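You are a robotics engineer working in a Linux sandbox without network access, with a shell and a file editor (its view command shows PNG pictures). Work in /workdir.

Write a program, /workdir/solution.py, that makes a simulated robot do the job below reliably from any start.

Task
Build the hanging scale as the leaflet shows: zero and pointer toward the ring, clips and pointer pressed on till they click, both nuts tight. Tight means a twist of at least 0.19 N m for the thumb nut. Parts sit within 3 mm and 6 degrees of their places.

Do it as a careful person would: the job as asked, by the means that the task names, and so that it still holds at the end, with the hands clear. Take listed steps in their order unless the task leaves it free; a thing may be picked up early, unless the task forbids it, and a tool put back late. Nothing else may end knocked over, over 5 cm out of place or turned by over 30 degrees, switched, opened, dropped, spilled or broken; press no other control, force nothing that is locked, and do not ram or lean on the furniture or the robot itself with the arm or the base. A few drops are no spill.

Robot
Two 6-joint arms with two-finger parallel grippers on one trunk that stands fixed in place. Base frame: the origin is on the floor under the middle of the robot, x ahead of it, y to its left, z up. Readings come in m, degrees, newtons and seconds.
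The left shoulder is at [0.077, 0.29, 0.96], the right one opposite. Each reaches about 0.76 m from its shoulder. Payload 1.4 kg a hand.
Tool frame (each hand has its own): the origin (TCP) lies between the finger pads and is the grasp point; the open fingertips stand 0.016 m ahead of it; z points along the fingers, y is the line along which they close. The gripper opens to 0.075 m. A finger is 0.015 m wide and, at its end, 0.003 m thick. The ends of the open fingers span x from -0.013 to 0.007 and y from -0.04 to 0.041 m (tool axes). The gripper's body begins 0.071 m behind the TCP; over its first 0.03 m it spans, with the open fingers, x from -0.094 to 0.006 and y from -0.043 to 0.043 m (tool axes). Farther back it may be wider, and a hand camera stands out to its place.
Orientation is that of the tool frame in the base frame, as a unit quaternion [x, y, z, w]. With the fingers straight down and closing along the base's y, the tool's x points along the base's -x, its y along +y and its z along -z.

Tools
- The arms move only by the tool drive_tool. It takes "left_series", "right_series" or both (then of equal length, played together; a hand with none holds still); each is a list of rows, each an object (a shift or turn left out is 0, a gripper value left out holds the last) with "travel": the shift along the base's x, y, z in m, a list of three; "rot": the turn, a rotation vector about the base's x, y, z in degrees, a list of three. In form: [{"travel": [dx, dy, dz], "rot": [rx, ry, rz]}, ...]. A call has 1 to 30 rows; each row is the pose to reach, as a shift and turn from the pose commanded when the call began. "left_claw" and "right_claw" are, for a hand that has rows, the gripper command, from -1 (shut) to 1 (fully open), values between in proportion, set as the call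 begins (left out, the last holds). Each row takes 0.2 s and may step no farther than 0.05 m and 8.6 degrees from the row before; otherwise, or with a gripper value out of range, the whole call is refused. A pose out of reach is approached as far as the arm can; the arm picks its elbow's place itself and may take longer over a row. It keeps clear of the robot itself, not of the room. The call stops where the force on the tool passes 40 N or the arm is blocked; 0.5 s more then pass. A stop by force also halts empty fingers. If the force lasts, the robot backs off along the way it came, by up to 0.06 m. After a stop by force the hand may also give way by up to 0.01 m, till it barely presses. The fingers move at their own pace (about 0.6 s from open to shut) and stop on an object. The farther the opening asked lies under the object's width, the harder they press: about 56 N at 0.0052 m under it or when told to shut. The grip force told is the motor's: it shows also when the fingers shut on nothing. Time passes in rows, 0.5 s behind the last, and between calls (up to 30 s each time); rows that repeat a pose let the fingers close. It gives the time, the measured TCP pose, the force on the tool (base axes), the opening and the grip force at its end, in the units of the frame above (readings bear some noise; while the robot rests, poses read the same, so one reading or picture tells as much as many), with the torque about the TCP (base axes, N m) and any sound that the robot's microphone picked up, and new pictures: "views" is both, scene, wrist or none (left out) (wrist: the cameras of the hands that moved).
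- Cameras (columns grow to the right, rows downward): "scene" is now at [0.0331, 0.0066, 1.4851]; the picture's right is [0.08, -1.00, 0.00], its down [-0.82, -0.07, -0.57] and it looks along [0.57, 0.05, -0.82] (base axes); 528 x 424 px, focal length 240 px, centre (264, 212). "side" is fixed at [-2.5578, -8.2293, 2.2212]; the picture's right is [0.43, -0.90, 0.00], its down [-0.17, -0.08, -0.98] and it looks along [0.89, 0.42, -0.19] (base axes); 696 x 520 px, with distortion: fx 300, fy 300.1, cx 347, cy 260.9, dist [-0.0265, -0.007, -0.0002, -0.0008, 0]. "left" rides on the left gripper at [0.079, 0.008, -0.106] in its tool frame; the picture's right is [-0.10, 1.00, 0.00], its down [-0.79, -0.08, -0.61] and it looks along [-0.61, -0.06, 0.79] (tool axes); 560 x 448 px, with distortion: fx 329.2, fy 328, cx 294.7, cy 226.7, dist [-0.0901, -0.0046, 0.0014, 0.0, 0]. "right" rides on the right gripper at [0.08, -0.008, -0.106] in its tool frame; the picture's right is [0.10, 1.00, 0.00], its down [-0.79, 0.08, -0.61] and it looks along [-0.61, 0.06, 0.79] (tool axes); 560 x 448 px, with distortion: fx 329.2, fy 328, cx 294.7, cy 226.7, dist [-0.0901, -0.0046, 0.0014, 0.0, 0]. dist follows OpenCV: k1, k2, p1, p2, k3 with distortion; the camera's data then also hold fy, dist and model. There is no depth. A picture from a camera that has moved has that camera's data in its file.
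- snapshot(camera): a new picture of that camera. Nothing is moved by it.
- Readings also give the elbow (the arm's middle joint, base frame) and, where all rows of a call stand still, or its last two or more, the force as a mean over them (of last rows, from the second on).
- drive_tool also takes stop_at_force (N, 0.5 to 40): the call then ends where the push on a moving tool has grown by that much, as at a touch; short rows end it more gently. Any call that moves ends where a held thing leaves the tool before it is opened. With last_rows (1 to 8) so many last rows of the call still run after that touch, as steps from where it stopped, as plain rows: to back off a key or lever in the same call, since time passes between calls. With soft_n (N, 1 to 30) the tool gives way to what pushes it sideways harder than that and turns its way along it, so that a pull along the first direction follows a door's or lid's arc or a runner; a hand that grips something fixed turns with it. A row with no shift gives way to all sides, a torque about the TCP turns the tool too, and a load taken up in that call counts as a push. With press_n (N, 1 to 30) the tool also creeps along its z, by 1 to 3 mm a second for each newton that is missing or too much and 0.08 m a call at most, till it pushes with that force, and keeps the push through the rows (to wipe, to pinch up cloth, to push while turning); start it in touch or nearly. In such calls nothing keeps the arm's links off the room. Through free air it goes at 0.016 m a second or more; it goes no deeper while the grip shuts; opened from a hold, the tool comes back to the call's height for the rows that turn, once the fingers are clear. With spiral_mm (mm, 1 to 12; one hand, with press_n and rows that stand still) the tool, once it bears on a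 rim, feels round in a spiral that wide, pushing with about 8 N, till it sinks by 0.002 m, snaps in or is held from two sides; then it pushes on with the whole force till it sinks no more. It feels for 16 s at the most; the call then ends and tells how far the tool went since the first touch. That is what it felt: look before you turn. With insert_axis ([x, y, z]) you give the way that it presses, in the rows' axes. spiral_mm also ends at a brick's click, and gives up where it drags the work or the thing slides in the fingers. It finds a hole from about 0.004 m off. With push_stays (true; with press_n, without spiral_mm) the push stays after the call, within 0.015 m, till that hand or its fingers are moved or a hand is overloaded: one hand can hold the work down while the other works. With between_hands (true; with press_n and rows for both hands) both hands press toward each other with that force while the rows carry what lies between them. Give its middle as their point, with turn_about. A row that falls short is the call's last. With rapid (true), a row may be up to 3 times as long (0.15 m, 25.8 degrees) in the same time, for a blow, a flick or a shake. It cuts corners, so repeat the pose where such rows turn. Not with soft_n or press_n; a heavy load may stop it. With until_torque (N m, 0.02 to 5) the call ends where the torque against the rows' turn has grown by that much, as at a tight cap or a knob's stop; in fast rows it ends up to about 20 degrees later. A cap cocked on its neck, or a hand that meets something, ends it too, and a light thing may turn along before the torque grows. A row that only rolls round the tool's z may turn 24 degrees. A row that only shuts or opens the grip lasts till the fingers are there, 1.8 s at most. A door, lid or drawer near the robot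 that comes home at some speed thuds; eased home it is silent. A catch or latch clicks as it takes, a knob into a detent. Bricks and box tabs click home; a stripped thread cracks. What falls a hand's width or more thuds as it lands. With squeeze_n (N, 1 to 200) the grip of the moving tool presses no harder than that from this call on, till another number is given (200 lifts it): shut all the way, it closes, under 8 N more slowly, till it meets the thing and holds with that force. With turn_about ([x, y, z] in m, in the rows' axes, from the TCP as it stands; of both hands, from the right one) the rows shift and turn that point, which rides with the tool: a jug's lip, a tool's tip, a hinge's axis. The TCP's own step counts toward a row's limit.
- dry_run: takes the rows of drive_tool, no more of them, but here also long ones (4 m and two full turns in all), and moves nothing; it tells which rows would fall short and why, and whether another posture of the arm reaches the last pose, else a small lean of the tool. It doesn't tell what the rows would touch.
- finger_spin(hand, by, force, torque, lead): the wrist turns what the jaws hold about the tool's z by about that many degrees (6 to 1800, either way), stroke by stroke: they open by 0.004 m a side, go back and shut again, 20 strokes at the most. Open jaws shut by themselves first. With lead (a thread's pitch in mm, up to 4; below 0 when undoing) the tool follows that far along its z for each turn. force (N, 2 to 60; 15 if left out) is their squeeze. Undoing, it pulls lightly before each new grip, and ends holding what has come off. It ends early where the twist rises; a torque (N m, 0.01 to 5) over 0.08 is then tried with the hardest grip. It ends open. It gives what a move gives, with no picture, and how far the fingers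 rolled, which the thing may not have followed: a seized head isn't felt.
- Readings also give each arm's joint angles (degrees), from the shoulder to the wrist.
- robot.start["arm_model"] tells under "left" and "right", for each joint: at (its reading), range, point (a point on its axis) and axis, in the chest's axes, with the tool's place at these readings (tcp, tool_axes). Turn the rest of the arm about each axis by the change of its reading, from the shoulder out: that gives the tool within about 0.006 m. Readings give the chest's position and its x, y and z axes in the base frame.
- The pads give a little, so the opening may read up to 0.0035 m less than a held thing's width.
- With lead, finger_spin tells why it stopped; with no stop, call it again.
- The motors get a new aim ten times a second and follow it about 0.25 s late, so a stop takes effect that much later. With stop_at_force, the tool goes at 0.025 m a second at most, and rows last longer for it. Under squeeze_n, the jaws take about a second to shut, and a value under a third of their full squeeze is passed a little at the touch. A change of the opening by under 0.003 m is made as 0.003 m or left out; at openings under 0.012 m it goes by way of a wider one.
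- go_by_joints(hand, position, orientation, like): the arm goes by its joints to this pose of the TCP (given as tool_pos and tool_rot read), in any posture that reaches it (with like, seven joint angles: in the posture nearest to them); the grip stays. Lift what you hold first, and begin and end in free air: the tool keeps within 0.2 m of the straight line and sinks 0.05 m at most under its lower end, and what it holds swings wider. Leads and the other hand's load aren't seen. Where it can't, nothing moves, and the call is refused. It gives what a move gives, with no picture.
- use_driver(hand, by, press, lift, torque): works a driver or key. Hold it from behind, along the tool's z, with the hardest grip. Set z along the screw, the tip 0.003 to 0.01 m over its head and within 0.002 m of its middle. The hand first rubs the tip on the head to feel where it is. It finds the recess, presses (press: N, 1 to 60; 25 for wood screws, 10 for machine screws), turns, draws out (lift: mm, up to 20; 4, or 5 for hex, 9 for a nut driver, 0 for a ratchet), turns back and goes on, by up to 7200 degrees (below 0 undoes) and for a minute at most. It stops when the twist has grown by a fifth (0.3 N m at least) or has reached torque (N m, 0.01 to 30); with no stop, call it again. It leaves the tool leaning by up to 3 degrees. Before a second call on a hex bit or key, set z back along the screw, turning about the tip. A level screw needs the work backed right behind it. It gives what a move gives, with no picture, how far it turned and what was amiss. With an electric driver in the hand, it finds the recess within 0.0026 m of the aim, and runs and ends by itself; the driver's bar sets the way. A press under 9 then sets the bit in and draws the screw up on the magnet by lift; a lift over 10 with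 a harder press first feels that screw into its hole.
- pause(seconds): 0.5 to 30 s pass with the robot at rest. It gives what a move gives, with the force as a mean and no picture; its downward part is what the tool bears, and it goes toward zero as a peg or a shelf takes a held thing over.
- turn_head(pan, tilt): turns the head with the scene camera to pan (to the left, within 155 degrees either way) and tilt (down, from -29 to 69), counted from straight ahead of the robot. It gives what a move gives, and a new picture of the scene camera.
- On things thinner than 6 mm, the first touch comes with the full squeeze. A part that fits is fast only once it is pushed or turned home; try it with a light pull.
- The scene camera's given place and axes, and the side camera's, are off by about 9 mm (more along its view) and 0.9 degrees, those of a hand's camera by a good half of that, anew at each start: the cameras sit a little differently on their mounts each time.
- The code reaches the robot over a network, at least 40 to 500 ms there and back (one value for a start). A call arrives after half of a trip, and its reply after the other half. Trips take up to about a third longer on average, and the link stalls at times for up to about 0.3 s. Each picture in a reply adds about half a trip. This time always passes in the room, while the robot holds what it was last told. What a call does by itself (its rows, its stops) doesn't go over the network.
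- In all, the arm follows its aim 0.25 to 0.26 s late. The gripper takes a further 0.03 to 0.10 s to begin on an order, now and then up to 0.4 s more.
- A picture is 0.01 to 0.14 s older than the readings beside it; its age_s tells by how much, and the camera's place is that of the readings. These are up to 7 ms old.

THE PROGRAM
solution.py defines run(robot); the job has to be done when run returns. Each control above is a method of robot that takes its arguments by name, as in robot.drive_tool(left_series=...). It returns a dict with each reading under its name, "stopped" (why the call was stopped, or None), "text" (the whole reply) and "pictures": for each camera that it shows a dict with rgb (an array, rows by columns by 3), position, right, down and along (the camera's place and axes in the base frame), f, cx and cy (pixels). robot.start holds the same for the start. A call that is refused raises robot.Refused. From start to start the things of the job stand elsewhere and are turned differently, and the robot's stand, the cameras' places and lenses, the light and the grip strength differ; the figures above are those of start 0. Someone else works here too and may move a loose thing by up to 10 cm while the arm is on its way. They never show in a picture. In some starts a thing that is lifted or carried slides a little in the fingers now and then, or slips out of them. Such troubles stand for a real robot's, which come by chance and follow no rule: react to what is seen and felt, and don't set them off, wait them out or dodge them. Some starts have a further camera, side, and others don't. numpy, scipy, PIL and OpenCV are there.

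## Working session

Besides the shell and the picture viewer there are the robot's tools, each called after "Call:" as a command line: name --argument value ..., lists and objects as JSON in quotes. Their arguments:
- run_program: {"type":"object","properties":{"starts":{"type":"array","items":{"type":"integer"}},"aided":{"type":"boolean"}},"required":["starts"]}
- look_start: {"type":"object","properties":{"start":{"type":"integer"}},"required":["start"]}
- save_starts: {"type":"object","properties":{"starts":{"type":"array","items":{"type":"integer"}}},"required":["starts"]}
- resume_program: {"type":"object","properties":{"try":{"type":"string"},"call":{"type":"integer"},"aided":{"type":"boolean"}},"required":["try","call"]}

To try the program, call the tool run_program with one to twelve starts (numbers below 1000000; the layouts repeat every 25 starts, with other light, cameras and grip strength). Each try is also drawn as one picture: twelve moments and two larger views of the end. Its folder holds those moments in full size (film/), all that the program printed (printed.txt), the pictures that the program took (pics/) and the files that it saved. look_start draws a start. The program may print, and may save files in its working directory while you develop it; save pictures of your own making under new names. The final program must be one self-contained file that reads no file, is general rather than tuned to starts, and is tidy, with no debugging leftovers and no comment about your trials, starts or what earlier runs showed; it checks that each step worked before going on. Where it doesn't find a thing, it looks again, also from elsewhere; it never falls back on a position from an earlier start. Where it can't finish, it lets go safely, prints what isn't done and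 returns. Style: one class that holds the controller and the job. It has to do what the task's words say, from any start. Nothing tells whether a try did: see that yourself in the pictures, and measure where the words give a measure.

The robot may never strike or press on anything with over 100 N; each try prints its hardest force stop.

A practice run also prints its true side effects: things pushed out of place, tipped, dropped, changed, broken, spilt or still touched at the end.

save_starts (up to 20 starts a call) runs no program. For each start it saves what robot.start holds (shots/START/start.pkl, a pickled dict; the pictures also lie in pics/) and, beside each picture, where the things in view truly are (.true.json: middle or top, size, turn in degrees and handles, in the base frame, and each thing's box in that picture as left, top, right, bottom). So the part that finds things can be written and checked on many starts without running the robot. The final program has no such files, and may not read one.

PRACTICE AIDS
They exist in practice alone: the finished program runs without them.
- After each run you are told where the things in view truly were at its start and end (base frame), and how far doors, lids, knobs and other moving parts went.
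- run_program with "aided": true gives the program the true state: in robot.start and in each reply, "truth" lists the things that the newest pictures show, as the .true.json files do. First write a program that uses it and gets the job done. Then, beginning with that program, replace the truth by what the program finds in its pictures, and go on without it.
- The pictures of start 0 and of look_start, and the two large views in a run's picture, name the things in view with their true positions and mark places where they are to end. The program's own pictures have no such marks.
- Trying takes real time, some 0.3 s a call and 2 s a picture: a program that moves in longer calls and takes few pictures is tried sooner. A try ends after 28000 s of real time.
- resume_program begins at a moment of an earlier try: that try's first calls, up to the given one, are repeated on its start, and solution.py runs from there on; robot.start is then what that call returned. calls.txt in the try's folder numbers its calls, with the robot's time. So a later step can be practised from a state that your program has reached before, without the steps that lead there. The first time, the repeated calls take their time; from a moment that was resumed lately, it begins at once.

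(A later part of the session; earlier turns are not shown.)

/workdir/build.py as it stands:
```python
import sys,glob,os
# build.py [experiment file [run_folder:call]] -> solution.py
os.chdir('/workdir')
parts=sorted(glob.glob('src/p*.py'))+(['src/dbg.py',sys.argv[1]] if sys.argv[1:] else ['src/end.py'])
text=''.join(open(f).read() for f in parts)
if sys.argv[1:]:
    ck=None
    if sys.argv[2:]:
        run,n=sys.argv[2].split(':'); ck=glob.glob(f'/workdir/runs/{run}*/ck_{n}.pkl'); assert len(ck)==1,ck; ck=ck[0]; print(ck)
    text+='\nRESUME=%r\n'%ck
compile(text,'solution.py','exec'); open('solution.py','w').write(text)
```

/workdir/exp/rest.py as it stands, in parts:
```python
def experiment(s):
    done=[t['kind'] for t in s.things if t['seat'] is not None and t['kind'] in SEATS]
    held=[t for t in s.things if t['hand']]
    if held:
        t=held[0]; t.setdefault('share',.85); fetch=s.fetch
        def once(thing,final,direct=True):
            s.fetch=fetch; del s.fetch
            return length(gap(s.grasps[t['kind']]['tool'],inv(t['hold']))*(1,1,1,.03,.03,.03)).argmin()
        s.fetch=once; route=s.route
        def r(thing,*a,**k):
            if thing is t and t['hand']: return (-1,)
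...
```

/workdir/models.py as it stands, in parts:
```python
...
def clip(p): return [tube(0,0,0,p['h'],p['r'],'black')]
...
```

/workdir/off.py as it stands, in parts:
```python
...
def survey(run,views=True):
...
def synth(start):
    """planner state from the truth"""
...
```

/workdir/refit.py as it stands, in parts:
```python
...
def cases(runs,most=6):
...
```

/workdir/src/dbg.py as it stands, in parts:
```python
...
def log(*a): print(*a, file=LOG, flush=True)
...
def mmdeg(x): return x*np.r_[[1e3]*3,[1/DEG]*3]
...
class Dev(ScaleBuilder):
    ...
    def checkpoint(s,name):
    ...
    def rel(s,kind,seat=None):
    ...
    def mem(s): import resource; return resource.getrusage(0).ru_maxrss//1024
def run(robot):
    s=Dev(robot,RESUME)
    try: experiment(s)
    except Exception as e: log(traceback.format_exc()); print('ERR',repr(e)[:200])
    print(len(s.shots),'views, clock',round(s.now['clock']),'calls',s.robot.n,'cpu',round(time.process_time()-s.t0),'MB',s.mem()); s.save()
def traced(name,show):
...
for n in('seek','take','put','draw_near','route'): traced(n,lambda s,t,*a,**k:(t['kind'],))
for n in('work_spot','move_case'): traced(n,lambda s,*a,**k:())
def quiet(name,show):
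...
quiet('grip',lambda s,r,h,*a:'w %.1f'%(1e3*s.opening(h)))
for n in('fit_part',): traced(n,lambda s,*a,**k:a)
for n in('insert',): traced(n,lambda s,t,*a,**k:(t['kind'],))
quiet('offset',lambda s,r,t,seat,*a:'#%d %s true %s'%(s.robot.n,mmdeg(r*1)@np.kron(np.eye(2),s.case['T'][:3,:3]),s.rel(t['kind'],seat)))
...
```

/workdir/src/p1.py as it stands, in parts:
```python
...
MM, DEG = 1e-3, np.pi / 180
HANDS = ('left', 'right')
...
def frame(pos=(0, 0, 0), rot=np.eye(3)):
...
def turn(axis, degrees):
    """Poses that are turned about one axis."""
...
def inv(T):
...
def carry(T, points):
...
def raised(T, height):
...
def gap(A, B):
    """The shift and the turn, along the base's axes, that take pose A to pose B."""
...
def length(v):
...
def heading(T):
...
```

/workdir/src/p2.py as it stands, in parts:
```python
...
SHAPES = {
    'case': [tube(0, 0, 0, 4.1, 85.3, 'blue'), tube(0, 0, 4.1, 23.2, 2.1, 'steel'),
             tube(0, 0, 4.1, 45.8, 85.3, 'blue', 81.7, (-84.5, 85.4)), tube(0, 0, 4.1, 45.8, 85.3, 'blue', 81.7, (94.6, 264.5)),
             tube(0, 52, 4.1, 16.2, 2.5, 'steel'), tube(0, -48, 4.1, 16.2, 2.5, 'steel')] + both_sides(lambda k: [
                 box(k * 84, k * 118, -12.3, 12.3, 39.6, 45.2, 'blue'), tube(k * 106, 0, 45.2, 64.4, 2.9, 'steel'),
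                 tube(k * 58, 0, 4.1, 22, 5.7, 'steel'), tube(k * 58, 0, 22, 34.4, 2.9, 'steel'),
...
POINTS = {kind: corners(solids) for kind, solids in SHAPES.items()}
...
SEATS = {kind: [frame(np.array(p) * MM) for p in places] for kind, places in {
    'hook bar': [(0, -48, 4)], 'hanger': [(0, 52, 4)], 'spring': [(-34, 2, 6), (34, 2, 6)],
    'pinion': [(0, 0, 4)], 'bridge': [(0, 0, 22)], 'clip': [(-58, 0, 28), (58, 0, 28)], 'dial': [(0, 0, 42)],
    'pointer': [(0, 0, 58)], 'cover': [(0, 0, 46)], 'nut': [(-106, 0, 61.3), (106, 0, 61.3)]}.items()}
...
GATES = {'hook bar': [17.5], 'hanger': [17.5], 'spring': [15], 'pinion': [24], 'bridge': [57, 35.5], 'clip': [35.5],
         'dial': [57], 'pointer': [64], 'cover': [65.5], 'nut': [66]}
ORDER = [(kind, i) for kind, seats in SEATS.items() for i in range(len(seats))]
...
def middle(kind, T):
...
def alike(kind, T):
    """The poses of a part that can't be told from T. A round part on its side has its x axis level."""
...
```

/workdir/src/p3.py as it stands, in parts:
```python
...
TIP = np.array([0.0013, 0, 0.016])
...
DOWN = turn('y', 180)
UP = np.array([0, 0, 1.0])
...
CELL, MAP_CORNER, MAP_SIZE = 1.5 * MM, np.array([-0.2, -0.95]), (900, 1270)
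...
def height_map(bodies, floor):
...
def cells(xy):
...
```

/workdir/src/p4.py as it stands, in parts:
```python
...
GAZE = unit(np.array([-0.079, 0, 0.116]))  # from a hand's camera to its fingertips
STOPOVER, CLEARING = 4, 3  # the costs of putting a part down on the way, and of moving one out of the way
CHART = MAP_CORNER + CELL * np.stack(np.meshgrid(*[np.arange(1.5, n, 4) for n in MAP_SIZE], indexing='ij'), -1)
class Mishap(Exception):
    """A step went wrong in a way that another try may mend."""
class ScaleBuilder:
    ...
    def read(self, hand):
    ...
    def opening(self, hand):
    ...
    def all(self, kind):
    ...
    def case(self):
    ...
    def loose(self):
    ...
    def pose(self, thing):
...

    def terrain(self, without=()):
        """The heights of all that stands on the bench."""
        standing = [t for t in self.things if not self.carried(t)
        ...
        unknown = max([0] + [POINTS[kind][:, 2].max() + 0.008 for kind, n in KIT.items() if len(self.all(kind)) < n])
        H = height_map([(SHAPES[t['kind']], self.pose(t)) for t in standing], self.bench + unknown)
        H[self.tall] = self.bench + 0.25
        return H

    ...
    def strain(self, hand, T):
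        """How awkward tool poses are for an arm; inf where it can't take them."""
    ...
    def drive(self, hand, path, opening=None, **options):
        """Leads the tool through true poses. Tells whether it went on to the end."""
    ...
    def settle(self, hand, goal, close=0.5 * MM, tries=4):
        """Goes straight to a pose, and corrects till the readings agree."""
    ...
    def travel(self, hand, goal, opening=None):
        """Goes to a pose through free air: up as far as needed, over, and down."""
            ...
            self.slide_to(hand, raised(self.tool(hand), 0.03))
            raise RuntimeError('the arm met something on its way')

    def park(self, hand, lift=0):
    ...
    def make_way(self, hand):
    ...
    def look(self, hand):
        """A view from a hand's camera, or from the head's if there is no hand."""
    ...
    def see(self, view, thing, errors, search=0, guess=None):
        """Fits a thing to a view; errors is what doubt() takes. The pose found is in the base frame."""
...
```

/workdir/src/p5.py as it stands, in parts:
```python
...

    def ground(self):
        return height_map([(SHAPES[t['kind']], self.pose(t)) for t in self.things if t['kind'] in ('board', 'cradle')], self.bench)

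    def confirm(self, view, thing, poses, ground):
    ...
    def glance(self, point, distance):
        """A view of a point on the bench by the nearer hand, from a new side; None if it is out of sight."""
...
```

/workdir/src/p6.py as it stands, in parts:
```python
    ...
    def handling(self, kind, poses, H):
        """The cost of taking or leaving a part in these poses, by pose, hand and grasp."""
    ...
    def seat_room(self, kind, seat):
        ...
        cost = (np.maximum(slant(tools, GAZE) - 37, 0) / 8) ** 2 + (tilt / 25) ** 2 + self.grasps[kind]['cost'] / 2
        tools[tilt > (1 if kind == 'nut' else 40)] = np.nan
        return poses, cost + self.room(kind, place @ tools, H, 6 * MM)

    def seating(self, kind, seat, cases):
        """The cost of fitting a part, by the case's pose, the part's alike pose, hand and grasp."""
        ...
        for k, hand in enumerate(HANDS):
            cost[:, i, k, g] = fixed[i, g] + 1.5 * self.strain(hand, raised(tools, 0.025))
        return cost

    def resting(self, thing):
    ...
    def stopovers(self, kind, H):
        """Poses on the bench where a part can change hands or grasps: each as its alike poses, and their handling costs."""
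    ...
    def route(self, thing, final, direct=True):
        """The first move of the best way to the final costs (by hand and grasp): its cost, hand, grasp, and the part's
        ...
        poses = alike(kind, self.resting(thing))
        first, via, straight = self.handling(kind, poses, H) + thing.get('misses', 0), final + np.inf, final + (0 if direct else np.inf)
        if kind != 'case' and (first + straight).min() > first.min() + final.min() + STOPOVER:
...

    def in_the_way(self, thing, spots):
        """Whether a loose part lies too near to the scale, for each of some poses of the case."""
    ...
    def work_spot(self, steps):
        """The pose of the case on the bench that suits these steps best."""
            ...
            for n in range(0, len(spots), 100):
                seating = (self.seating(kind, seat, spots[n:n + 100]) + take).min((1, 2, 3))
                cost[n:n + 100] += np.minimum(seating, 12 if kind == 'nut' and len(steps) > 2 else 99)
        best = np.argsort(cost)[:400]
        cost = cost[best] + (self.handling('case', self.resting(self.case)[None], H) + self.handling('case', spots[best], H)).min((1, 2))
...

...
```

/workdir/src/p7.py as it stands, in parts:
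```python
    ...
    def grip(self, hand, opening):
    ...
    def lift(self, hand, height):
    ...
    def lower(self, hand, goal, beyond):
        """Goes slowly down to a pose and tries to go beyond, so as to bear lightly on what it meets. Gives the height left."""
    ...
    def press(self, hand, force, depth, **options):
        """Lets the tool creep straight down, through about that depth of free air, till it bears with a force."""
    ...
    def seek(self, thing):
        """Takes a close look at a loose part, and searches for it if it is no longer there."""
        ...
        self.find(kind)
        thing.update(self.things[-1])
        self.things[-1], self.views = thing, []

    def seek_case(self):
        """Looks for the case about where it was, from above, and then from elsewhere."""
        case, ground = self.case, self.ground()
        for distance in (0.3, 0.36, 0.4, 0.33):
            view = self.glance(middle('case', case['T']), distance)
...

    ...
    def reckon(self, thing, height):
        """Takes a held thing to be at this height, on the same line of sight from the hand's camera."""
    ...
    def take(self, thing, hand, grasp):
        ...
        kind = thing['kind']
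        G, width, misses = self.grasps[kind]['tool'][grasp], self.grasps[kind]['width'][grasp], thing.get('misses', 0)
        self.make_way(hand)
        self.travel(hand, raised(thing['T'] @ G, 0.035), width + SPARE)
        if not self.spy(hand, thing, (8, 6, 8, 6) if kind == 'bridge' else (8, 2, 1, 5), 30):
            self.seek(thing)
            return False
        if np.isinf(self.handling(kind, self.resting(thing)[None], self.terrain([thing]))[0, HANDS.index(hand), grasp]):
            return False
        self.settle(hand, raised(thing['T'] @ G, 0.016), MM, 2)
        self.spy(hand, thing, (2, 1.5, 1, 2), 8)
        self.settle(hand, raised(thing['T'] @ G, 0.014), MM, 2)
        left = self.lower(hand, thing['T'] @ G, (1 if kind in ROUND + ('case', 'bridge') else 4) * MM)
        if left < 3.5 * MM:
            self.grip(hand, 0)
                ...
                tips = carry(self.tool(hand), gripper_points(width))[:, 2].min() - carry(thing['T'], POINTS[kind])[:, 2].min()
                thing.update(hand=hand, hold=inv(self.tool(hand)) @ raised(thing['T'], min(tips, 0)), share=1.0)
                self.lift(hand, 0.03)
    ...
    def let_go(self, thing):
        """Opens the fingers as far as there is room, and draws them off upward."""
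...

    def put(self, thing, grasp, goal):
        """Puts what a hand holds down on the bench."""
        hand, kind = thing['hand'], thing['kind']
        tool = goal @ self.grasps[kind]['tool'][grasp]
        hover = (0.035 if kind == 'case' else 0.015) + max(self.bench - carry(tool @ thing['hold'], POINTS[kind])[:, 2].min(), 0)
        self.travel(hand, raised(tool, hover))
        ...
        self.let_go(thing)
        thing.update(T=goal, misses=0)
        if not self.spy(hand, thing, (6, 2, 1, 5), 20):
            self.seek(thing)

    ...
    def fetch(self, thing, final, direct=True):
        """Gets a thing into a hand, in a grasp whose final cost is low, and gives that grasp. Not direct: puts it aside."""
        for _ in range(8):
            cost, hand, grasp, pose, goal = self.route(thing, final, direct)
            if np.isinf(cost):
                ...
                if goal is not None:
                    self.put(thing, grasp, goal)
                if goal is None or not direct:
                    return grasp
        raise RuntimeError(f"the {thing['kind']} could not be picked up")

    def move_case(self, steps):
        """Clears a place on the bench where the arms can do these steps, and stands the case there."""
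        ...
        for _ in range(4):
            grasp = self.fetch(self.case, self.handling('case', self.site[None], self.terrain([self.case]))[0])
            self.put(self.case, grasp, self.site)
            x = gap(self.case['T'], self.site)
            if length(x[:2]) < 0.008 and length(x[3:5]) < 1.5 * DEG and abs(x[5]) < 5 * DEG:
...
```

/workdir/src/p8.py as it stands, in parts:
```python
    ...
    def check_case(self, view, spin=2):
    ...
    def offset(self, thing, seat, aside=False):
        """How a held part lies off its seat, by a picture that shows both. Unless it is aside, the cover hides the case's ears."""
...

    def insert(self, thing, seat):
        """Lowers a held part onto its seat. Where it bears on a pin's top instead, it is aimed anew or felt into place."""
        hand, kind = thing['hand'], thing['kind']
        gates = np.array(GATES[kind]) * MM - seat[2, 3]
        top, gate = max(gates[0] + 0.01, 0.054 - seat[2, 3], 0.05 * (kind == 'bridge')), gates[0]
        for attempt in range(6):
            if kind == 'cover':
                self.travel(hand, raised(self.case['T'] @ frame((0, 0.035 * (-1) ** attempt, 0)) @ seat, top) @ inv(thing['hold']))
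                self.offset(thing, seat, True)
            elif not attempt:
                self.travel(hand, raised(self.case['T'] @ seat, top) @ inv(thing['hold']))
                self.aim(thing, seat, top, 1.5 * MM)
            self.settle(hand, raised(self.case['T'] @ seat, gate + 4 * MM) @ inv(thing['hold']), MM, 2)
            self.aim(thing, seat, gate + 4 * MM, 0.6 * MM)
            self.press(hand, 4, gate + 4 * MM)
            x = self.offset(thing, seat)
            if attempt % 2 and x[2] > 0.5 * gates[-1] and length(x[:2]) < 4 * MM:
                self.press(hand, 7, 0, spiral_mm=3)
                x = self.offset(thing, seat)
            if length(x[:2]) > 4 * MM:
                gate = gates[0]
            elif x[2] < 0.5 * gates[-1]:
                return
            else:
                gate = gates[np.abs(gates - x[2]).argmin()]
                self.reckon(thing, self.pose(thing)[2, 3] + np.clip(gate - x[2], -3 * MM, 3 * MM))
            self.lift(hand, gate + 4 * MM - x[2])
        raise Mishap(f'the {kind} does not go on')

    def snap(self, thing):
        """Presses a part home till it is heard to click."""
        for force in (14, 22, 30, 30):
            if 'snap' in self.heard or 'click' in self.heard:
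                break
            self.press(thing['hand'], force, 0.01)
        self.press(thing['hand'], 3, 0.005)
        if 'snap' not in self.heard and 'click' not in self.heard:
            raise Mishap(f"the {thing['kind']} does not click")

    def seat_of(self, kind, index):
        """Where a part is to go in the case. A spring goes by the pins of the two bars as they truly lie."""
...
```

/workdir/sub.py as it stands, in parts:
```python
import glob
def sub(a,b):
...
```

View /workdir/runs/035_start0/film.png

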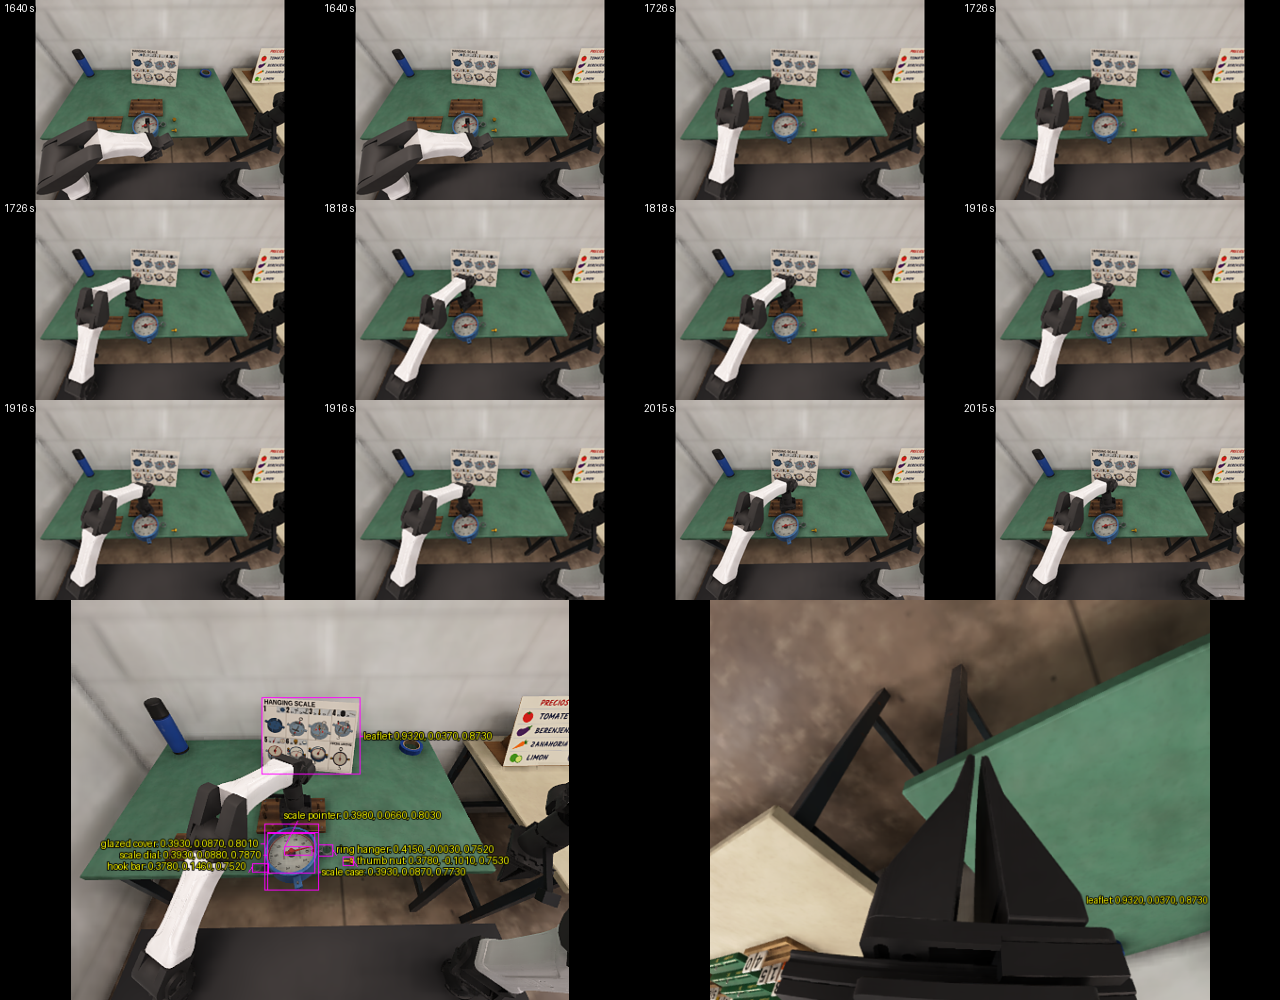

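```bash
cd /workdir && cp src/p8.py p8_old.py && python - <<'E'
from sub import sub
t=open('src/p8.py').read()
head=t[:t.index("    def insert(self, thing, seat):")]
body='''    def insert(self, thing, seat):
        """Lowers a held part onto its seat. Where it bears on a pin's top instead, it is aimed anew or felt into place."""
        hand, kind = thing['hand'], thing['kind']
        gates = np.array(GATES[kind]) * MM - seat[2, 3]
        top, gate = max(gates[0] + 0.01, 0.054 - seat[2, 3], 0.05 * (kind == 'bridge')), gates[0]
        for attempt, nudge in enumerate(NUDGES):
            if kind == 'cover':
                self.travel(hand, raised(self.case['T'] @ frame((0, 0.035 * (-1) ** attempt, 0)) @ seat, top) @ inv(thing['hold']))
                self.offset(thing, seat, True)
            elif not attempt:
                self.travel(hand, raised(self.case['T'] @ seat, top) @ inv(thing['hold']))
                self.aim(thing, seat, top, 1.5 * MM)
            self.settle(hand, raised(self.case['T'] @ seat, gate + 4 * MM) @ inv(thing['hold']), MM, 2)
            self.aim(thing, seat @ nudge, gate + 4 * MM, 0.6 * MM)
            self.press(hand, 4, gate + 4 * MM)
            x = self.offset(thing, seat)
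            if attempt % 2 and kind != 'nut' and x[2] > min(0.5 * gates[-1], 6 * MM) and length(x[:2]) < 4 * MM:
                self.press(hand, 7, 0, spiral_mm=3)
                x = self.offset(thing, seat)
            if length(x[:2]) > 4 * MM:
                gate = gates[0]
            elif x[2] < 0.5 * gates[-1]:
                return
            else:
                gate = gates[np.abs(gates - x[2]).argmin()]
                self.reckon(thing, self.pose(thing)[2, 3] + np.clip(gate - x[2], -3 * MM, 3 * MM) * (kind not in ('cover', 'nut')))
            self.lift(hand, gate + 4 * MM - x[2])
        raise Mishap(f'the {kind} does not go on')

    def snap(self, thing):
        """Presses a part home till it is heard to click."""
        for force in (14, 22, 30, 30):
            if 'snap' in self.heard or 'click' in self.heard:
                break
            self.press(thing['hand'], force, 0.01)
        self.press(thing['hand'], 3, 0.005)
        if 'snap' not in self.heard and 'click' not in self.heard:
            raise Mishap(f"the {thing['kind']} does not click")

    def stroke_poses(self, hand, seat):
        """Tool poses in the case for one clockwise stroke on a nut: as long a one as suits the arm, through its present pose."""
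        now = heading(inv(self.case['T'] @ seat) @ self.tool(hand) @ inv(SPIN))
        poses = seat @ turn('z', now - np.arange(-120, 121, 7.5)) @ SPIN
        cost = np.minimum(self.strain(hand, self.case['T'] @ poses), 99)
        spans = [slice(first, first + n + 1) for n in (16, 12, 8, 6, 4) for first in range(16 - n, 17)]
        return poses[min(spans, key=lambda span: cost[span].mean() - 0.12 * len(cost[span]))]

    def tighten(self, nut, seat):
        """Runs a held nut down its stud stroke by stroke till it is snug, then slowly turns it tight."""
        hand, snug = nut['hand'], False
        poses, rise = self.stroke_poses(hand, seat), 0
        nut.update(T=self.pose(nut), hand=None, seat=seat)
        for stroke in range(120):
            at = length(gap(self.case['T'] @ poses, self.tool(hand))[:, 3:]).argmin()
            self.drive(hand, [self.tool(hand)] * 2 + list(self.case['T'] @ poses[at::-1]), 0.036)
            nut['seat'] = raised(seat, max(rise, -THREAD))
            if (snug or stroke % 2 == 0) and not self.check_case(self.look(hand)):
                raise Mishap('the case has moved')
            self.settle(hand, self.case['T'] @ poses[0], MM, 2)
            self.grip(hand, 0)
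            if self.opening(hand) < 0.02:
                raise Mishap('the nut is no longer between the fingers')
            path = seat @ turn('z', -np.arange(1.5, 16, 1.5)) @ inv(seat) @ poses[0] if snug else poses[1:]
            resisted = not self.drive(hand, self.case['T'] @ path, until_torque=TIGHT if snug else SNUG)
            rise += gap(self.case['T'] @ poses[0], self.tool(hand))[5] / (2 * np.pi) * PITCH
            if snug and (resisted or self.now[hand + '_wrist_torque'][2] > TIGHT):
                nut.update(hand=hand, hold=inv(self.tool(hand)) @ self.case['T'] @ raised(seat, -THREAD), seat=None)
                return
            snug = resisted
        raise RuntimeError('a nut does not get tight')

    def seat_of(self, kind, index):
        """Where a part is to go in the case. A spring goes by the pins of the two bars as they truly lie."""
        seat = SEATS[kind][index]
        if kind == 'spring':
            a, b = [carry(self.all(bar)[0]['seat'], (seat[0, 3], 0, 0)) for bar in ('hook bar', 'hanger')]
            seat = frame((*(a + b)[:2] / 2, seat[2, 3])) @ turn('z', np.degrees(np.arctan2(a[0] - b[0], b[1] - a[1])))
        return seat

    def release(self, thing, seat):
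        """Lets a part go and looks, from several sides if need be, whether it sits in its place. Gives its heading's error."""
        hand, kind = thing['hand'], thing['kind']
        self.let_go(thing)
        thing['T'] = self.case['T'] @ seat
        for again in range(4):
            view = self.glance(middle(kind, thing['T']), 0.2 + 0.4 * np.ptp(POINTS[kind], axis=0).max()) if again else self.look(hand)
            if view and self.check_case(view):
                found = self.see(view, thing, (1.5, 0.3, 0.05, 2 if kind != 'cover' else 0.3), 6, self.case['T'] @ seat)
                x = gap(self.case['T'] @ seat, found['T'])
                if found['share'] > 0.5 and length(x[:2]) < 2.4 * MM and (found['headed'] or kind != 'dial'):
                    thing['seat'], self.views = inv(self.case['T']) @ found['T'], []
                    return x[5] / DEG
        self.seek(thing)
        raise Mishap(f'the {kind} is not in its place')

    def straighten(self, thing, hand, grasp, seat):
        """Takes hold of a part on its pin again and turns it true."""
        kind = thing['kind']
        G, width = self.grasps[kind]['tool'][grasp], self.grasps[kind]['width'][grasp]
        self.make_way(hand)
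        self.travel(hand, raised(self.pose(thing) @ G, 0.03), width + 8 * MM)
        for height in (0.016, 0.012):
            self.check_case(self.look(hand))
            self.settle(hand, raised(self.pose(thing) @ G, height), 0.7 * MM, 3)
        self.lower(hand, self.pose(thing) @ G, 0)
        self.grip(hand, 0)
        thing.update(hand=hand, hold=inv(self.tool(hand)) @ self.pose(thing), seat=None, share=0.8)
        for _ in range(2):
            error, axis = self.offset(thing, seat)[5] / DEG, frame(self.pose(thing)[:3, 3])
            self.settle(hand, axis @ turn('z', -error) @ inv(axis) @ self.tool(hand), 0.6 * MM, 2)

    def fit_part(self, kind, index):
        if np.isinf(self.seating(kind, index, self.case['T'][None]).min()):
            self.move_case([(kind, index)])
        final = self.seating(kind, index, self.case['T'][None])[0]
        thing = min((t for t in self.loose() if t['kind'] == kind), key=lambda t: self.route(t, final.min(0))[0])
        self.fetch(thing, final.min(0))
        hand, grasp, self.heard = thing['hand'], thing['grasp'], ''
        seat = alike(kind, self.seat_of(kind, index))[final[:, HANDS.index(hand), grasp].argmin()]
        if kind == 'nut':
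            self.gauge(thing, seat)
        self.insert(thing, seat)
        if kind in ('clip', 'pointer'):
            self.snap(thing)
        if kind == 'nut':
            self.tighten(thing, seat)
            seat = raised(seat, -THREAD)
        error = self.release(thing, seat)
        for _ in range(3):
            if abs(error) > SKEW.get(kind, 180):
                self.straighten(thing, hand, grasp, seat)
                error = self.release(thing, seat)
        if kind in SKEW and abs(error) > 5:
            raise RuntimeError(f'the {kind} does not sit straight')

    # ------------------------------------------------------------ the job

    def empty_hands(self):
        """Puts down what the hands hold. What has fallen out of them is looked for."""
        for thing in [t for t in self.things if t['hand']]:
            hand, kind = thing['hand'], thing['kind']
            self.lift(hand, 0.02)
            if self.opening(hand) < 0.7 * MM:
                T = self.pose(thing)
                thing.update(T=raised(T, self.ground([thing])[cells(T[:2, 3])] - T[2, 3]), hand=None)
                self.seek(thing)
            elif kind == 'case':
                self.put(thing, self.site)
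            else:
                k, grasp = HANDS.index(hand), thing['grasp']
                goals, costs = min(self.stopovers(kind, self.terrain()), key=lambda stop: stop[1][:, k, grasp].min())
                self.put(thing, goals[costs[:, k, grasp].argmin()])
                self.shun(thing, grasp)

    def persist(self, step, *arguments):
        """Does a step; after a mishap, gets things back in order and tries again."""
        for attempt in range(6):
            try:
                if attempt:
                    self.empty_hands()
                    self.seek_case()
                return step(*arguments)
            except Mishap as mishap:
                print(f'Trying again: {mishap}.')
        raise RuntimeError('a step failed again and again')

    def build(self):
        left = list(ORDER)
        try:
            self.survey()
            self.persist(self.move_case, ORDER)
            while left:
                self.persist(self.fit_part, *left[0])
                left.pop(0)
            print('The scale is built.')
        except (RuntimeError, Mishap, self.robot.Refused) as trouble:
            print(f'Stopped, as {trouble}. Not fitted:', ', '.join(kind for kind, _ in left))
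        for step in (self.empty_hands, lambda: self.park('left'), lambda: self.park('right')):
            try:
                step()
            except (RuntimeError, Mishap, self.robot.Refused) as trouble:
                print(f'While clearing the hands, {trouble}.')
'''
open('src/p8.py','w').write(head+body)
open('src/end.py','w').write('''

def run(robot):
    ScaleBuilder(robot).build()
''')
sub("""STOPOVER, CLEARING = 4, 3""","""SPIN = frame(0.019 * UP) @ DOWN @ frame(-TIP)  # the tool's pose on a nut, from where its thread begins
PITCH, THREAD = 1 * MM, 5.8 * MM
SNUG, TIGHT = 0.2, 0.32  # N m; a nut needs 0.19
SKEW = {'hook bar': 1.3, 'hanger': 1.3, 'dial': 2.5, 'pointer': 2.5}  # degrees past which a part is turned true again
NUDGES = frame(np.array([(0, 0, 0)] * 3 + [(1, 0, 0), (-0.5, 0.9, 0), (-0.5, -0.9, 0), (0, 0, 0), (0, 0, 0)]) * MM)
STOPOVER, CLEARING = 4, 3""")
sub("""            raise RuntimeError('the arm met something on its way')""","""            raise Mishap('the arm met something on its way, or lost its load')""")
sub("""            cost[:, i, k, g] = fixed[i, g] + 1.5 * self.strain(hand, raised(tools, 0.025))
        return cost
""","""            cost[:, i, k, g] = fixed[i, g] + 1.5 * self.strain(hand, raised(tools, 0.025))
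        return np.mean([np.roll(cost, k, 1) for k in range(-2, 3)], 0) if kind == 'nut' else cost  # a nut is turned as well
""")
sub("""    def ground(self):
        return height_map([(SHAPES[t['kind']], self.pose(t)) for t in self.things if t['kind'] in ('board', 'cradle')], self.bench)
""","""    def ground(self, without=()):
        \"\"\"The heights of what loose parts may lie on.\"\"\"
        return self.terrain(self.loose() + [self.case] * (self.site is None) + list(without), 0)
""")
sub("""    def terrain(self, without=()):
        \"\"\"The heights of all that stands on the bench.\"\"\"""","""    def terrain(self, without=(), caution=1):
        \"\"\"The heights of all that stands on the bench; with caution, also of what may stand there.\"\"\"""")
sub("""self.bench + unknown)
        H[self.tall] = self.bench + 0.25
""","""self.bench + caution * unknown)
        H[self.tall] = self.bench + caution * 0.25
""")
sub("""        case, ground = self.case, self.ground()
""","""        case, ground = self.case, self.ground([self.case])
""")
sub("""        G, width, misses = self.grasps[kind]['tool'][grasp], self.grasps[kind]['width'][grasp], thing.get('misses', 0)
        self.make_way(hand)
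        self.travel(hand, raised(thing['T'] @ G, 0.035)""","""        G, width = self.grasps[kind]['tool'][grasp], self.grasps[kind]['width'][grasp]
        self.make_way(hand)
        self.travel(hand, raised(thing['T'] @ G, 0.035)""")
sub("""hold=inv(self.tool(hand)) @ raised(thing['T'], min(tips, 0)), share=1.0)""","""hold=inv(self.tool(hand)) @ raised(thing['T'], min(tips, 0)), share=1.0, grasp=grasp)""")
sub("""        self.seek(thing)
        similar = length(gap(self.grasps[kind]['tool'], G) * (1, 1, 1, 0.02, 0.02, 0.02)) < 0.007
        thing['misses'] = misses + 2.0 * similar
        return False
""","""        self.seek(thing)
        self.shun(thing, grasp)
        return False

    def shun(self, thing, grasp):
        \"\"\"Makes a grasp that has failed, and those like it, dearer.\"\"\"
        tools = self.grasps[thing['kind']]['tool']
        thing['misses'] = thing['misses'] + 2.0 * (length(gap(tools, tools[grasp]) * (1, 1, 1, 0.02, 0.02, 0.02)) < 0.007)
""")
sub("""        thing.update(self.things[-1])
""","""        thing.update(T=self.things[-1]['T'])
""")
sub("""thing.get('misses', 0), final""","""thing['misses'], final""")
sub("""    def put(self, thing, grasp, goal):
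        \"\"\"Puts what a hand holds down on the bench.\"\"\"
        hand, kind = thing['hand'], thing['kind']
        tool = goal @ self.grasps[kind]['tool'][grasp]
""","""    def put(self, thing, goal):
        \"\"\"Puts what a hand holds down on the bench.\"\"\"
        hand, kind = thing['hand'], thing['kind']
        tool = goal @ self.grasps[kind]['tool'][thing['grasp']]
""")
sub("""        thing.update(T=goal, misses=0)
""","""        thing['T'] = goal
""")
sub("""in a grasp whose final cost is low, and gives that grasp. Not direct""","""in a grasp whose final cost is low. Not direct""")
sub("""                    self.put(thing, grasp, goal)
                if goal is None or not direct:
                    return grasp
""","""                    self.put(thing, goal)
                if goal is None or not direct:
                    return
""")
sub("""            grasp = self.fetch(self.case, self.handling('case', self.site[None], self.terrain([self.case]))[0])
            self.put(self.case, grasp, self.site)
""","""            self.fetch(self.case, self.handling('case', self.site[None], self.terrain([self.case]))[0])
            self.put(self.case, self.site)
""")
sub("""        for _ in range(8):
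            cost, hand, grasp, pose, goal""","""        for _ in range(12):
            cost, hand, grasp, pose, goal""")
sub("""        poses, rise = self.stroke_poses(hand, seat), 0
        nut.update(T=self.pose(nut), hand=None, seat=seat)
""","""        poses, rise = self.stroke_poses(hand, seat), 0
        nut.update(hand=None, seat=seat)
""")
E
sed -n '/def synth/,$p' off.py | head -30
```

```text
def synth(start):
    """planner state from the truth"""
    s=survey('016_start0',False); TT=truth(start); s.things=[]; s.bench=.74
    for h in HANDS: s.root[h]=s.given_root[h]; s.offsets[h]=np.zeros(6)
    pin=[t for t in TT if t['name']=='brass pinion'][0]['centre']; C=frame((pin[0]+.105,pin[1]-.195,.758))@turn('z',-90)
    s.add('case',C); s.add('cradle',raised(C,-.018)); s.add('board',frame((-.135,.303,-.018))@C); s.home=C
    for t in TT:
        k=NAMES.get(t['name'])
        if k and k!='case':
            T=true_pose(t)
            if k=='nut' and t['centre'][2]<.763: T=frame(t['centre'])@turn('z',t['yaw']-90)@turn('x',90)@frame((0,0,-.0165))
            if k not in('bridge','nut','pinion') and T[2,3]<.744: T[2,3]=.74
            s.add(k,T)
    if start%25 in EXTRA and len(s.all('clip'))<2: s.add('clip',frame((*EXTRA[start%25],.74)))
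    s.top=(CHART[...,0]>C[0,3]-.245)&(CHART[...,0]<C[0,3]+.55)&(np.abs(CHART[...,1]-C[1,3])<.72)
    X,Y=np.meshgrid(np.arange(MAP_SIZE[0])*CELL+MAP_CORNER[0],np.arange(MAP_SIZE[1])*CELL+MAP_CORNER[1],indexing='ij')
    s.tall=(X>C[0,3]+.24)&(np.abs(Y-C[1,3]+.05)<.2); s.edge=cv2.convexHull(np.float32(CHART[s.top])); s.counts={'bench':s.top*1.,'wood':s.top*0.,'paper':s.top*0.}
    return s
```

```bash
cd /workdir && python - <<'E'
from sub import sub
t=open('src/p8.py').read()
a=t.index("    def stroke_poses("); b=t.index("    def seat_of(")
t=t[:a]+'''    def tighten(self, index):
        """Runs a nut down its stud stroke by stroke till it is snug, then slowly turns it tight."""
        seat, snug = SEATS['nut'][index], False
        nut = min(self.all('nut'), key=lambda nut: length(self.pose(nut)[:3, 3] - (self.case['T'] @ seat)[:3, 3]))
        cost = self.spinning(index, self.case['T'][None])[0]
        if np.isinf(cost.min()):
            raise RuntimeError('a nut is out of reach')
        k, span, first = np.unravel_index(cost.argmin(), cost.shape)
        hand, poses = HANDS[k], seat @ np.roll(SPINS, -first, 0)[:STROKES[span] + 1]
        self.make_way(hand)
        self.travel(hand, raised(self.case['T'] @ poses[0], 0.03), 0.038)
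        for stroke in range(120):
            if (snug or stroke % 2 == 0) and not self.check_case(self.look(hand)):
                break
            if not stroke:
                self.settle(hand, raised(self.case['T'] @ poses[0], 0.018), MM, 2)
            self.settle(hand, self.case['T'] @ poses[0], MM, 2)
            self.grip(hand, 0)
            if self.opening(hand) < 0.02:
                break
            path = seat @ turn('z', -np.arange(1.5, 16, 1.5)) @ inv(seat) @ poses[0] if snug else poses[1:]
            resisted = not self.drive(hand, self.case['T'] @ path, until_torque=TIGHT if snug else SNUG)
            turned = -gap(self.case['T'] @ poses[0], self.tool(hand))[5]
            nut['seat'] = raised(seat, max(nut['seat'][2, 3] - seat[2, 3] - PITCH * turned / (2 * np.pi), -THREAD))
            if snug and (resisted or self.now[hand + '_wrist_torque'][2] > TIGHT):
                nut.update(hand=hand, hold=inv(self.tool(hand)) @ self.pose(nut), seat=None)
                return self.release(nut, raised(seat, -THREAD))
            back = poses[round(turned / (7.5 * DEG))::-1]
            self.drive(hand, [self.tool(hand)] * 2 + list(self.case['T'] @ back), 0.036)
            snug = resisted
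        self.grip(hand, 0.04)
        self.lift(hand, 0.04)
        raise Mishap('a nut is not tight')

'''+t[b:]
open('src/p8.py','w').write(t)
sub("""        if kind == 'nut':
            self.tighten(thing, seat)
            seat = raised(seat, -THREAD)
""","")
sub("""                self.persist(self.fit_part, *left[0])
""","""                self.persist(self.fit_part, *left[0])
                if left[0][0] == 'nut':
                    self.persist(self.tighten, left[0][1])
""")
sub("""SPIN = frame(0.019 * UP) @ DOWN @ frame(-TIP)  # the tool's pose on a nut, from where its thread begins
""","""SPINS = frame(0.019 * UP) @ turn('z', np.arange(0, -360, -7.5)) @ DOWN @ frame(-TIP)  # tool poses on a nut, clockwise
STROKES = (16, 12, 8, 6)  # how many of them a stroke may go through
""")
sub("""        return np.mean([np.roll(cost, k, 1) for k in range(-2, 3)], 0) if kind == 'nut' else cost  # a nut is turned as well
""","""        return cost

    def spinning(self, index, cases):
        \"\"\"The cost of turning a nut on its stud, by the case's pose, hand, length of stroke and first pose.\"\"\"
        strain = np.stack([self.strain(hand, cases[:, None] @ SEATS['nut'][index] @ SPINS) for hand in HANDS], 1)
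        return np.stack([np.mean([np.roll(strain, -k, 2) for k in range(n + 1)], 0) + 16 / n - 1 for n in STROKES], 2)
""")
sub("""        tools[tilt > (1 if kind == 'nut' else 40)] = np.nan
""","""        tools[tilt > 40] = np.nan
""")
sub("""                seating = (self.seating(kind, seat, spots[n:n + 100]) + take).min((1, 2, 3))
                cost[n:n + 100] += np.minimum(seating, 12 if kind == 'nut' and len(steps) > 2 else 99)
""","""                some = spots[n:n + 100]
                cost[n:n + 100] += np.minimum((self.seating(kind, seat, some) + take).min((1, 2, 3)), 99)
                if kind == 'nut':
                    stud = (some @ SEATS[kind][seat])[:, :2, 3]
                    overhang = cv2.distanceTransform(np.uint8(~self.top), cv2.DIST_L2, 3)[tuple(np.array(cells(stud)) // 4)] * 4 * CELL
                    cost[n:n + 100] += np.minimum(self.spinning(seat, some).min((1, 2, 3)), 30) + overhang / 0.02
""")
E
cat > t4.py <<'E'
exec(open('/workdir/off.py').read())
for L in map(int,sys.argv[1:]):
    s=synth(L); s.site=None; s.bare=s.top; t=time.time()
    try: T=s.work_spot(ORDER)
    except Exception as e: print(L,e); continue
    print(L,'home',s.home[:2,3]*1e3,'spot',T[:2,3]*1e3,round(heading(T)),'spin',[round(s.spinning(i,T[None]).min(),1) for i in (0,1)],'seat',np.array([s.seating(k,i,T[None]).min() for k,i in ORDER]).round().astype(int),'over %.0f'%max(1e3*(s.home[0,3]-.245-(T@S)[0,3]) for S in SEATS['nut']),'clear',[t['kind'] for t in s.loose() if s.in_the_way(t,T[None])[0]],'%.0fs'%(time.time()-t),flush=True)
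E
(python t4.py $(seq 0 12) > o1.txt 2>&1 &  python t4.py $(seq 13 24) > o2.txt 2>&1; wait); cat o1.txt o2.txt | sed 's/  */ /g'
```

```text
0 home [575. 100.] spot [390.3 12.3] -135 spin [np.float64(0.7), np.float64(0.0)] seat [1 2 2 2 0 0 0 0 0 0 0 0 0] over 15 clear ['spring', 'nut'] 7s
1 home [575. -50.] spot [390.3 12.3] -150 spin [np.float64(1.9), np.float64(0.2)] seat [1 2 2 2 0 0 0 0 0 0 1 0 0] over 32 clear ['clip'] 3s
2 home [575. 0.] spot [390.3 36.3] -150 spin [np.float64(1.2), np.float64(0.2)] seat [1 2 2 2 0 0 0 0 0 0 1 0 0] over 32 clear ['spring', 'nut'] 4s
3 home [625. 0.] spot [ 450.2 -227.7] -60 spin [np.float64(0.0), np.float64(0.3)] seat [1 3 2 2 0 0 0 0 0 0 0 0 0] over -17 clear ['hanger'] 3s
4 home [575. 0.] spot [ 390.3 -131.7] -120 spin [np.float64(0.9), np.float64(0.0)] seat [1 2 2 2 0 0 0 0 0 0 0 0 0] over -7 clear ['spring', 'spring'] 4s
5 home [625. 0.] spot [ 450.2 -251.7] -75 spin [np.float64(0.0), np.float64(0.0)] seat [1 3 2 2 0 0 0 0 0 0 0 0 0] over -43 clear ['hanger', 'spring'] 3s
6 home [625. 50.] spot [ 450.2 -227.7] 120 spin [np.float64(0.3), np.float64(0.0)] seat [2 2 2 2 0 0 0 0 0 0 0 0 0] over -17 clear ['hanger'] 4s
7 home [625. 0.] spot [ 450.2 -275.7] -90 spin [np.float64(0.0), np.float64(0.0)] seat [1 3 2 2 0 0 0 0 0 0 0 0 0] over -70 clear ['hanger', 'spring'] 3s
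8 home [575. 50.] spot [390.3 12.3] -150 spin [np.float64(1.9), np.float64(0.2)] seat [1 2 2 2 0 0 0 0 0 0 1 0 0] over 32 clear ['spring'] 6s
9 home [575. 0.] spot [390.3 60.3] -150 spin [np.float64(0.8), np.float64(0.2)] seat [1 2 2 2 0 0 0 0 0 0 1 0 0] over 32 clear ['spring', 'nut'] 4s
10 home [575. 100.] spot [390.3 -11.7] -120 spin [np.float64(0.3), np.float64(0.0)] seat [1 2 2 2 0 0 0 0 0 0 0 0 0] over -7 clear ['spring', 'spring'] 8s
11 home [575. -50.] spot [390.3 12.3] -150 spin [np.float64(1.9), np.float64(0.2)] seat [1 2 2 2 0 0 0 0 0 0 1 0 0] over 32 clear ['spring', 'nut', 'clip'] 3s
12 home [575. 50.] spot [390.3 84.3] -150 spin [np.float64(0.5), np.float64(0.2)] seat [1 2 2 2 0 0 0 0 0 0 0 0 0] over 32 clear ['spring', 'nut'] 6s
13 home [625. 100.] spot [450.2 -59.7] -90 spin [np.float64(1.0), np.float64(0.0)] seat [1 5 2 2 0 0 1 0 0 0 0 0 0] over -70 clear ['hanger', 'spring'] 5s
14 home [675. 0.] spot [ 498.2 -227.7] -60 spin [np.float64(0.0), np.float64(2.3)] seat [1 4 2 2 0 0 0 0 0 0 0 0 1] over -15 clear ['hanger', 'spring', 'spring'] 2s
15 home [625. -50.] spot [ 450.2 -275.7] -60 spin [np.float64(0.0), np.float64(0.4)] seat [1 3 2 2 0 0 0 0 0 0 0 0 0] over -17 clear ['spring'] 1s
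16 home [575. -50.] spot [390.3 12.3] -150 spin [np.float64(1.9), np.float64(0.2)] seat [1 2 2 2 0 0 0 0 0 0 1 0 0] over 32 clear ['spring'] 3s
17 home [575. 100.] spot [390.3 -11.7] -120 spin [np.float64(0.3), np.float64(0.0)] seat [1 2 2 2 0 0 0 0 0 0 0 0 0] over -7 clear ['spring', 'spring'] 8s
18 home [525. 200.] spot [342.2 -11.7] -105 spin [np.float64(0.0), np.float64(0.0)] seat [1 2 2 2 0 0 0 0 0 0 0 0 0] over -35 clear ['pointer'] 14s
19 home [625. 50.] spot [ 450.2 -107.7] 150 spin [np.float64(3.2), np.float64(0.0)] seat [2 2 2 2 0 0 0 0 0 0 0 1 0] over 22 clear ['spring'] 4s
20 home [575. 0.] spot [390.3 60.3] -150 spin [np.float64(0.8), np.float64(0.2)] seat [1 2 2 2 0 0 0 0 0 0 1 0 0] over 32 clear ['spring', 'nut', 'nut'] 5s
21 home [575. 50.] spot [390.3 -35.7] -135 spin [np.float64(1.8), np.float64(0.0)] seat [1 2 2 2 0 0 0 0 0 0 0 0 0] over 15 clear ['spring', 'spring'] 6s
22 home [575. 150.] spot [390.3 12.3] -105 spin [np.float64(0.0), np.float64(0.0)] seat [1 4 2 2 0 0 0 0 0 0 0 0 0] over -33 clear ['spring', 'nut'] 9s
23 home [575. 150.] spot [390.3 36.3] -135 spin [np.float64(0.4), np.float64(0.0)] seat [1 3 2 2 0 0 0 0 0 0 0 0 0] over 15 clear ['spring'] 9s
24 home [575. 50.] spot [390.3 -35.7] -135 spin [np.float64(1.8), np.float64(0.0)] seat [1 2 2 2 0 0 0 0 0 0 0 0 0] over 15 clear ['spring'] 6s
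```

```bash
cd /workdir && python - <<'E'
t=open('src/dbg.py').read()
t=t.replace("for n in('fit_part',): traced","for n in('fit_part','tighten'): traced").replace("for n in('insert',): traced","for n in('insert','straighten','gauge'): traced").replace("for n in('work_spot','move_case'): traced","for n in('work_spot','move_case','empty_hands','seek_case'): traced")
t=t.replace("def run(robot):\n","say=print\ndef print(*a,**k): log(*a) if 'file' not in k else say(*a,**k)\ndef run(robot):\n").replace("log(traceback.format_exc()); print('ERR'","log(traceback.format_exc()); say('ERR'").replace("    print(len(s.shots),'views","    say(len(s.shots),'views")
t+='''
def _release(s,thing,seat):
    try: r=ScaleBuilder.release(s,thing,seat)
    finally: log('RELEASE',thing['kind'],'#%d'%s.robot.n,'est',None if thing['seat'] is None else mmdeg(gap(seat,thing['seat']))[[0,1,5]],'true',s.rel(thing['kind'],seat))
    return r
Dev.release=_release
def _persist(s,step,*a):
    try: ScaleBuilder.persist(s,step,*a)
    except Exception: log(traceback.format_exc()); raise
    s.checkpoint('%s %s'%(s.tag,a if len(a)!=1 else ''))
Dev.persist=_persist
def _survey(s): ScaleBuilder.survey(s); s.checkpoint('survey')
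Dev.survey=_survey
'''
open('src/dbg.py','w').write(t)
open('exp/full.py','w').write("def experiment(s): s.build()\n")
open('exp/rest.py','w').write('''def experiment(s):
    if s.site is None: s.persist(s.move_case,ORDER)
    done=[t for t in s.things if t['seat'] is not None and t['kind'] in SEATS]
    for t in done:
        if t['kind']=='nut' and t['seat'][2,3]>.059: s.persist(s.tighten,int(t['seat'][0,3]>0))
    for k,i in ORDER[len(done):STOP]:
        s.persist(s.fit_part,k,i)
        if k=='nut': s.persist(s.tighten,i)
STOP=13
''')
E
python build.py exp/rest.py 030:782
```

```text
/workdir/runs/030_start0/ck_782.pkl
```

```bash
cd /workdir && python build.py exp/full.py
```

```text
(no output)
```

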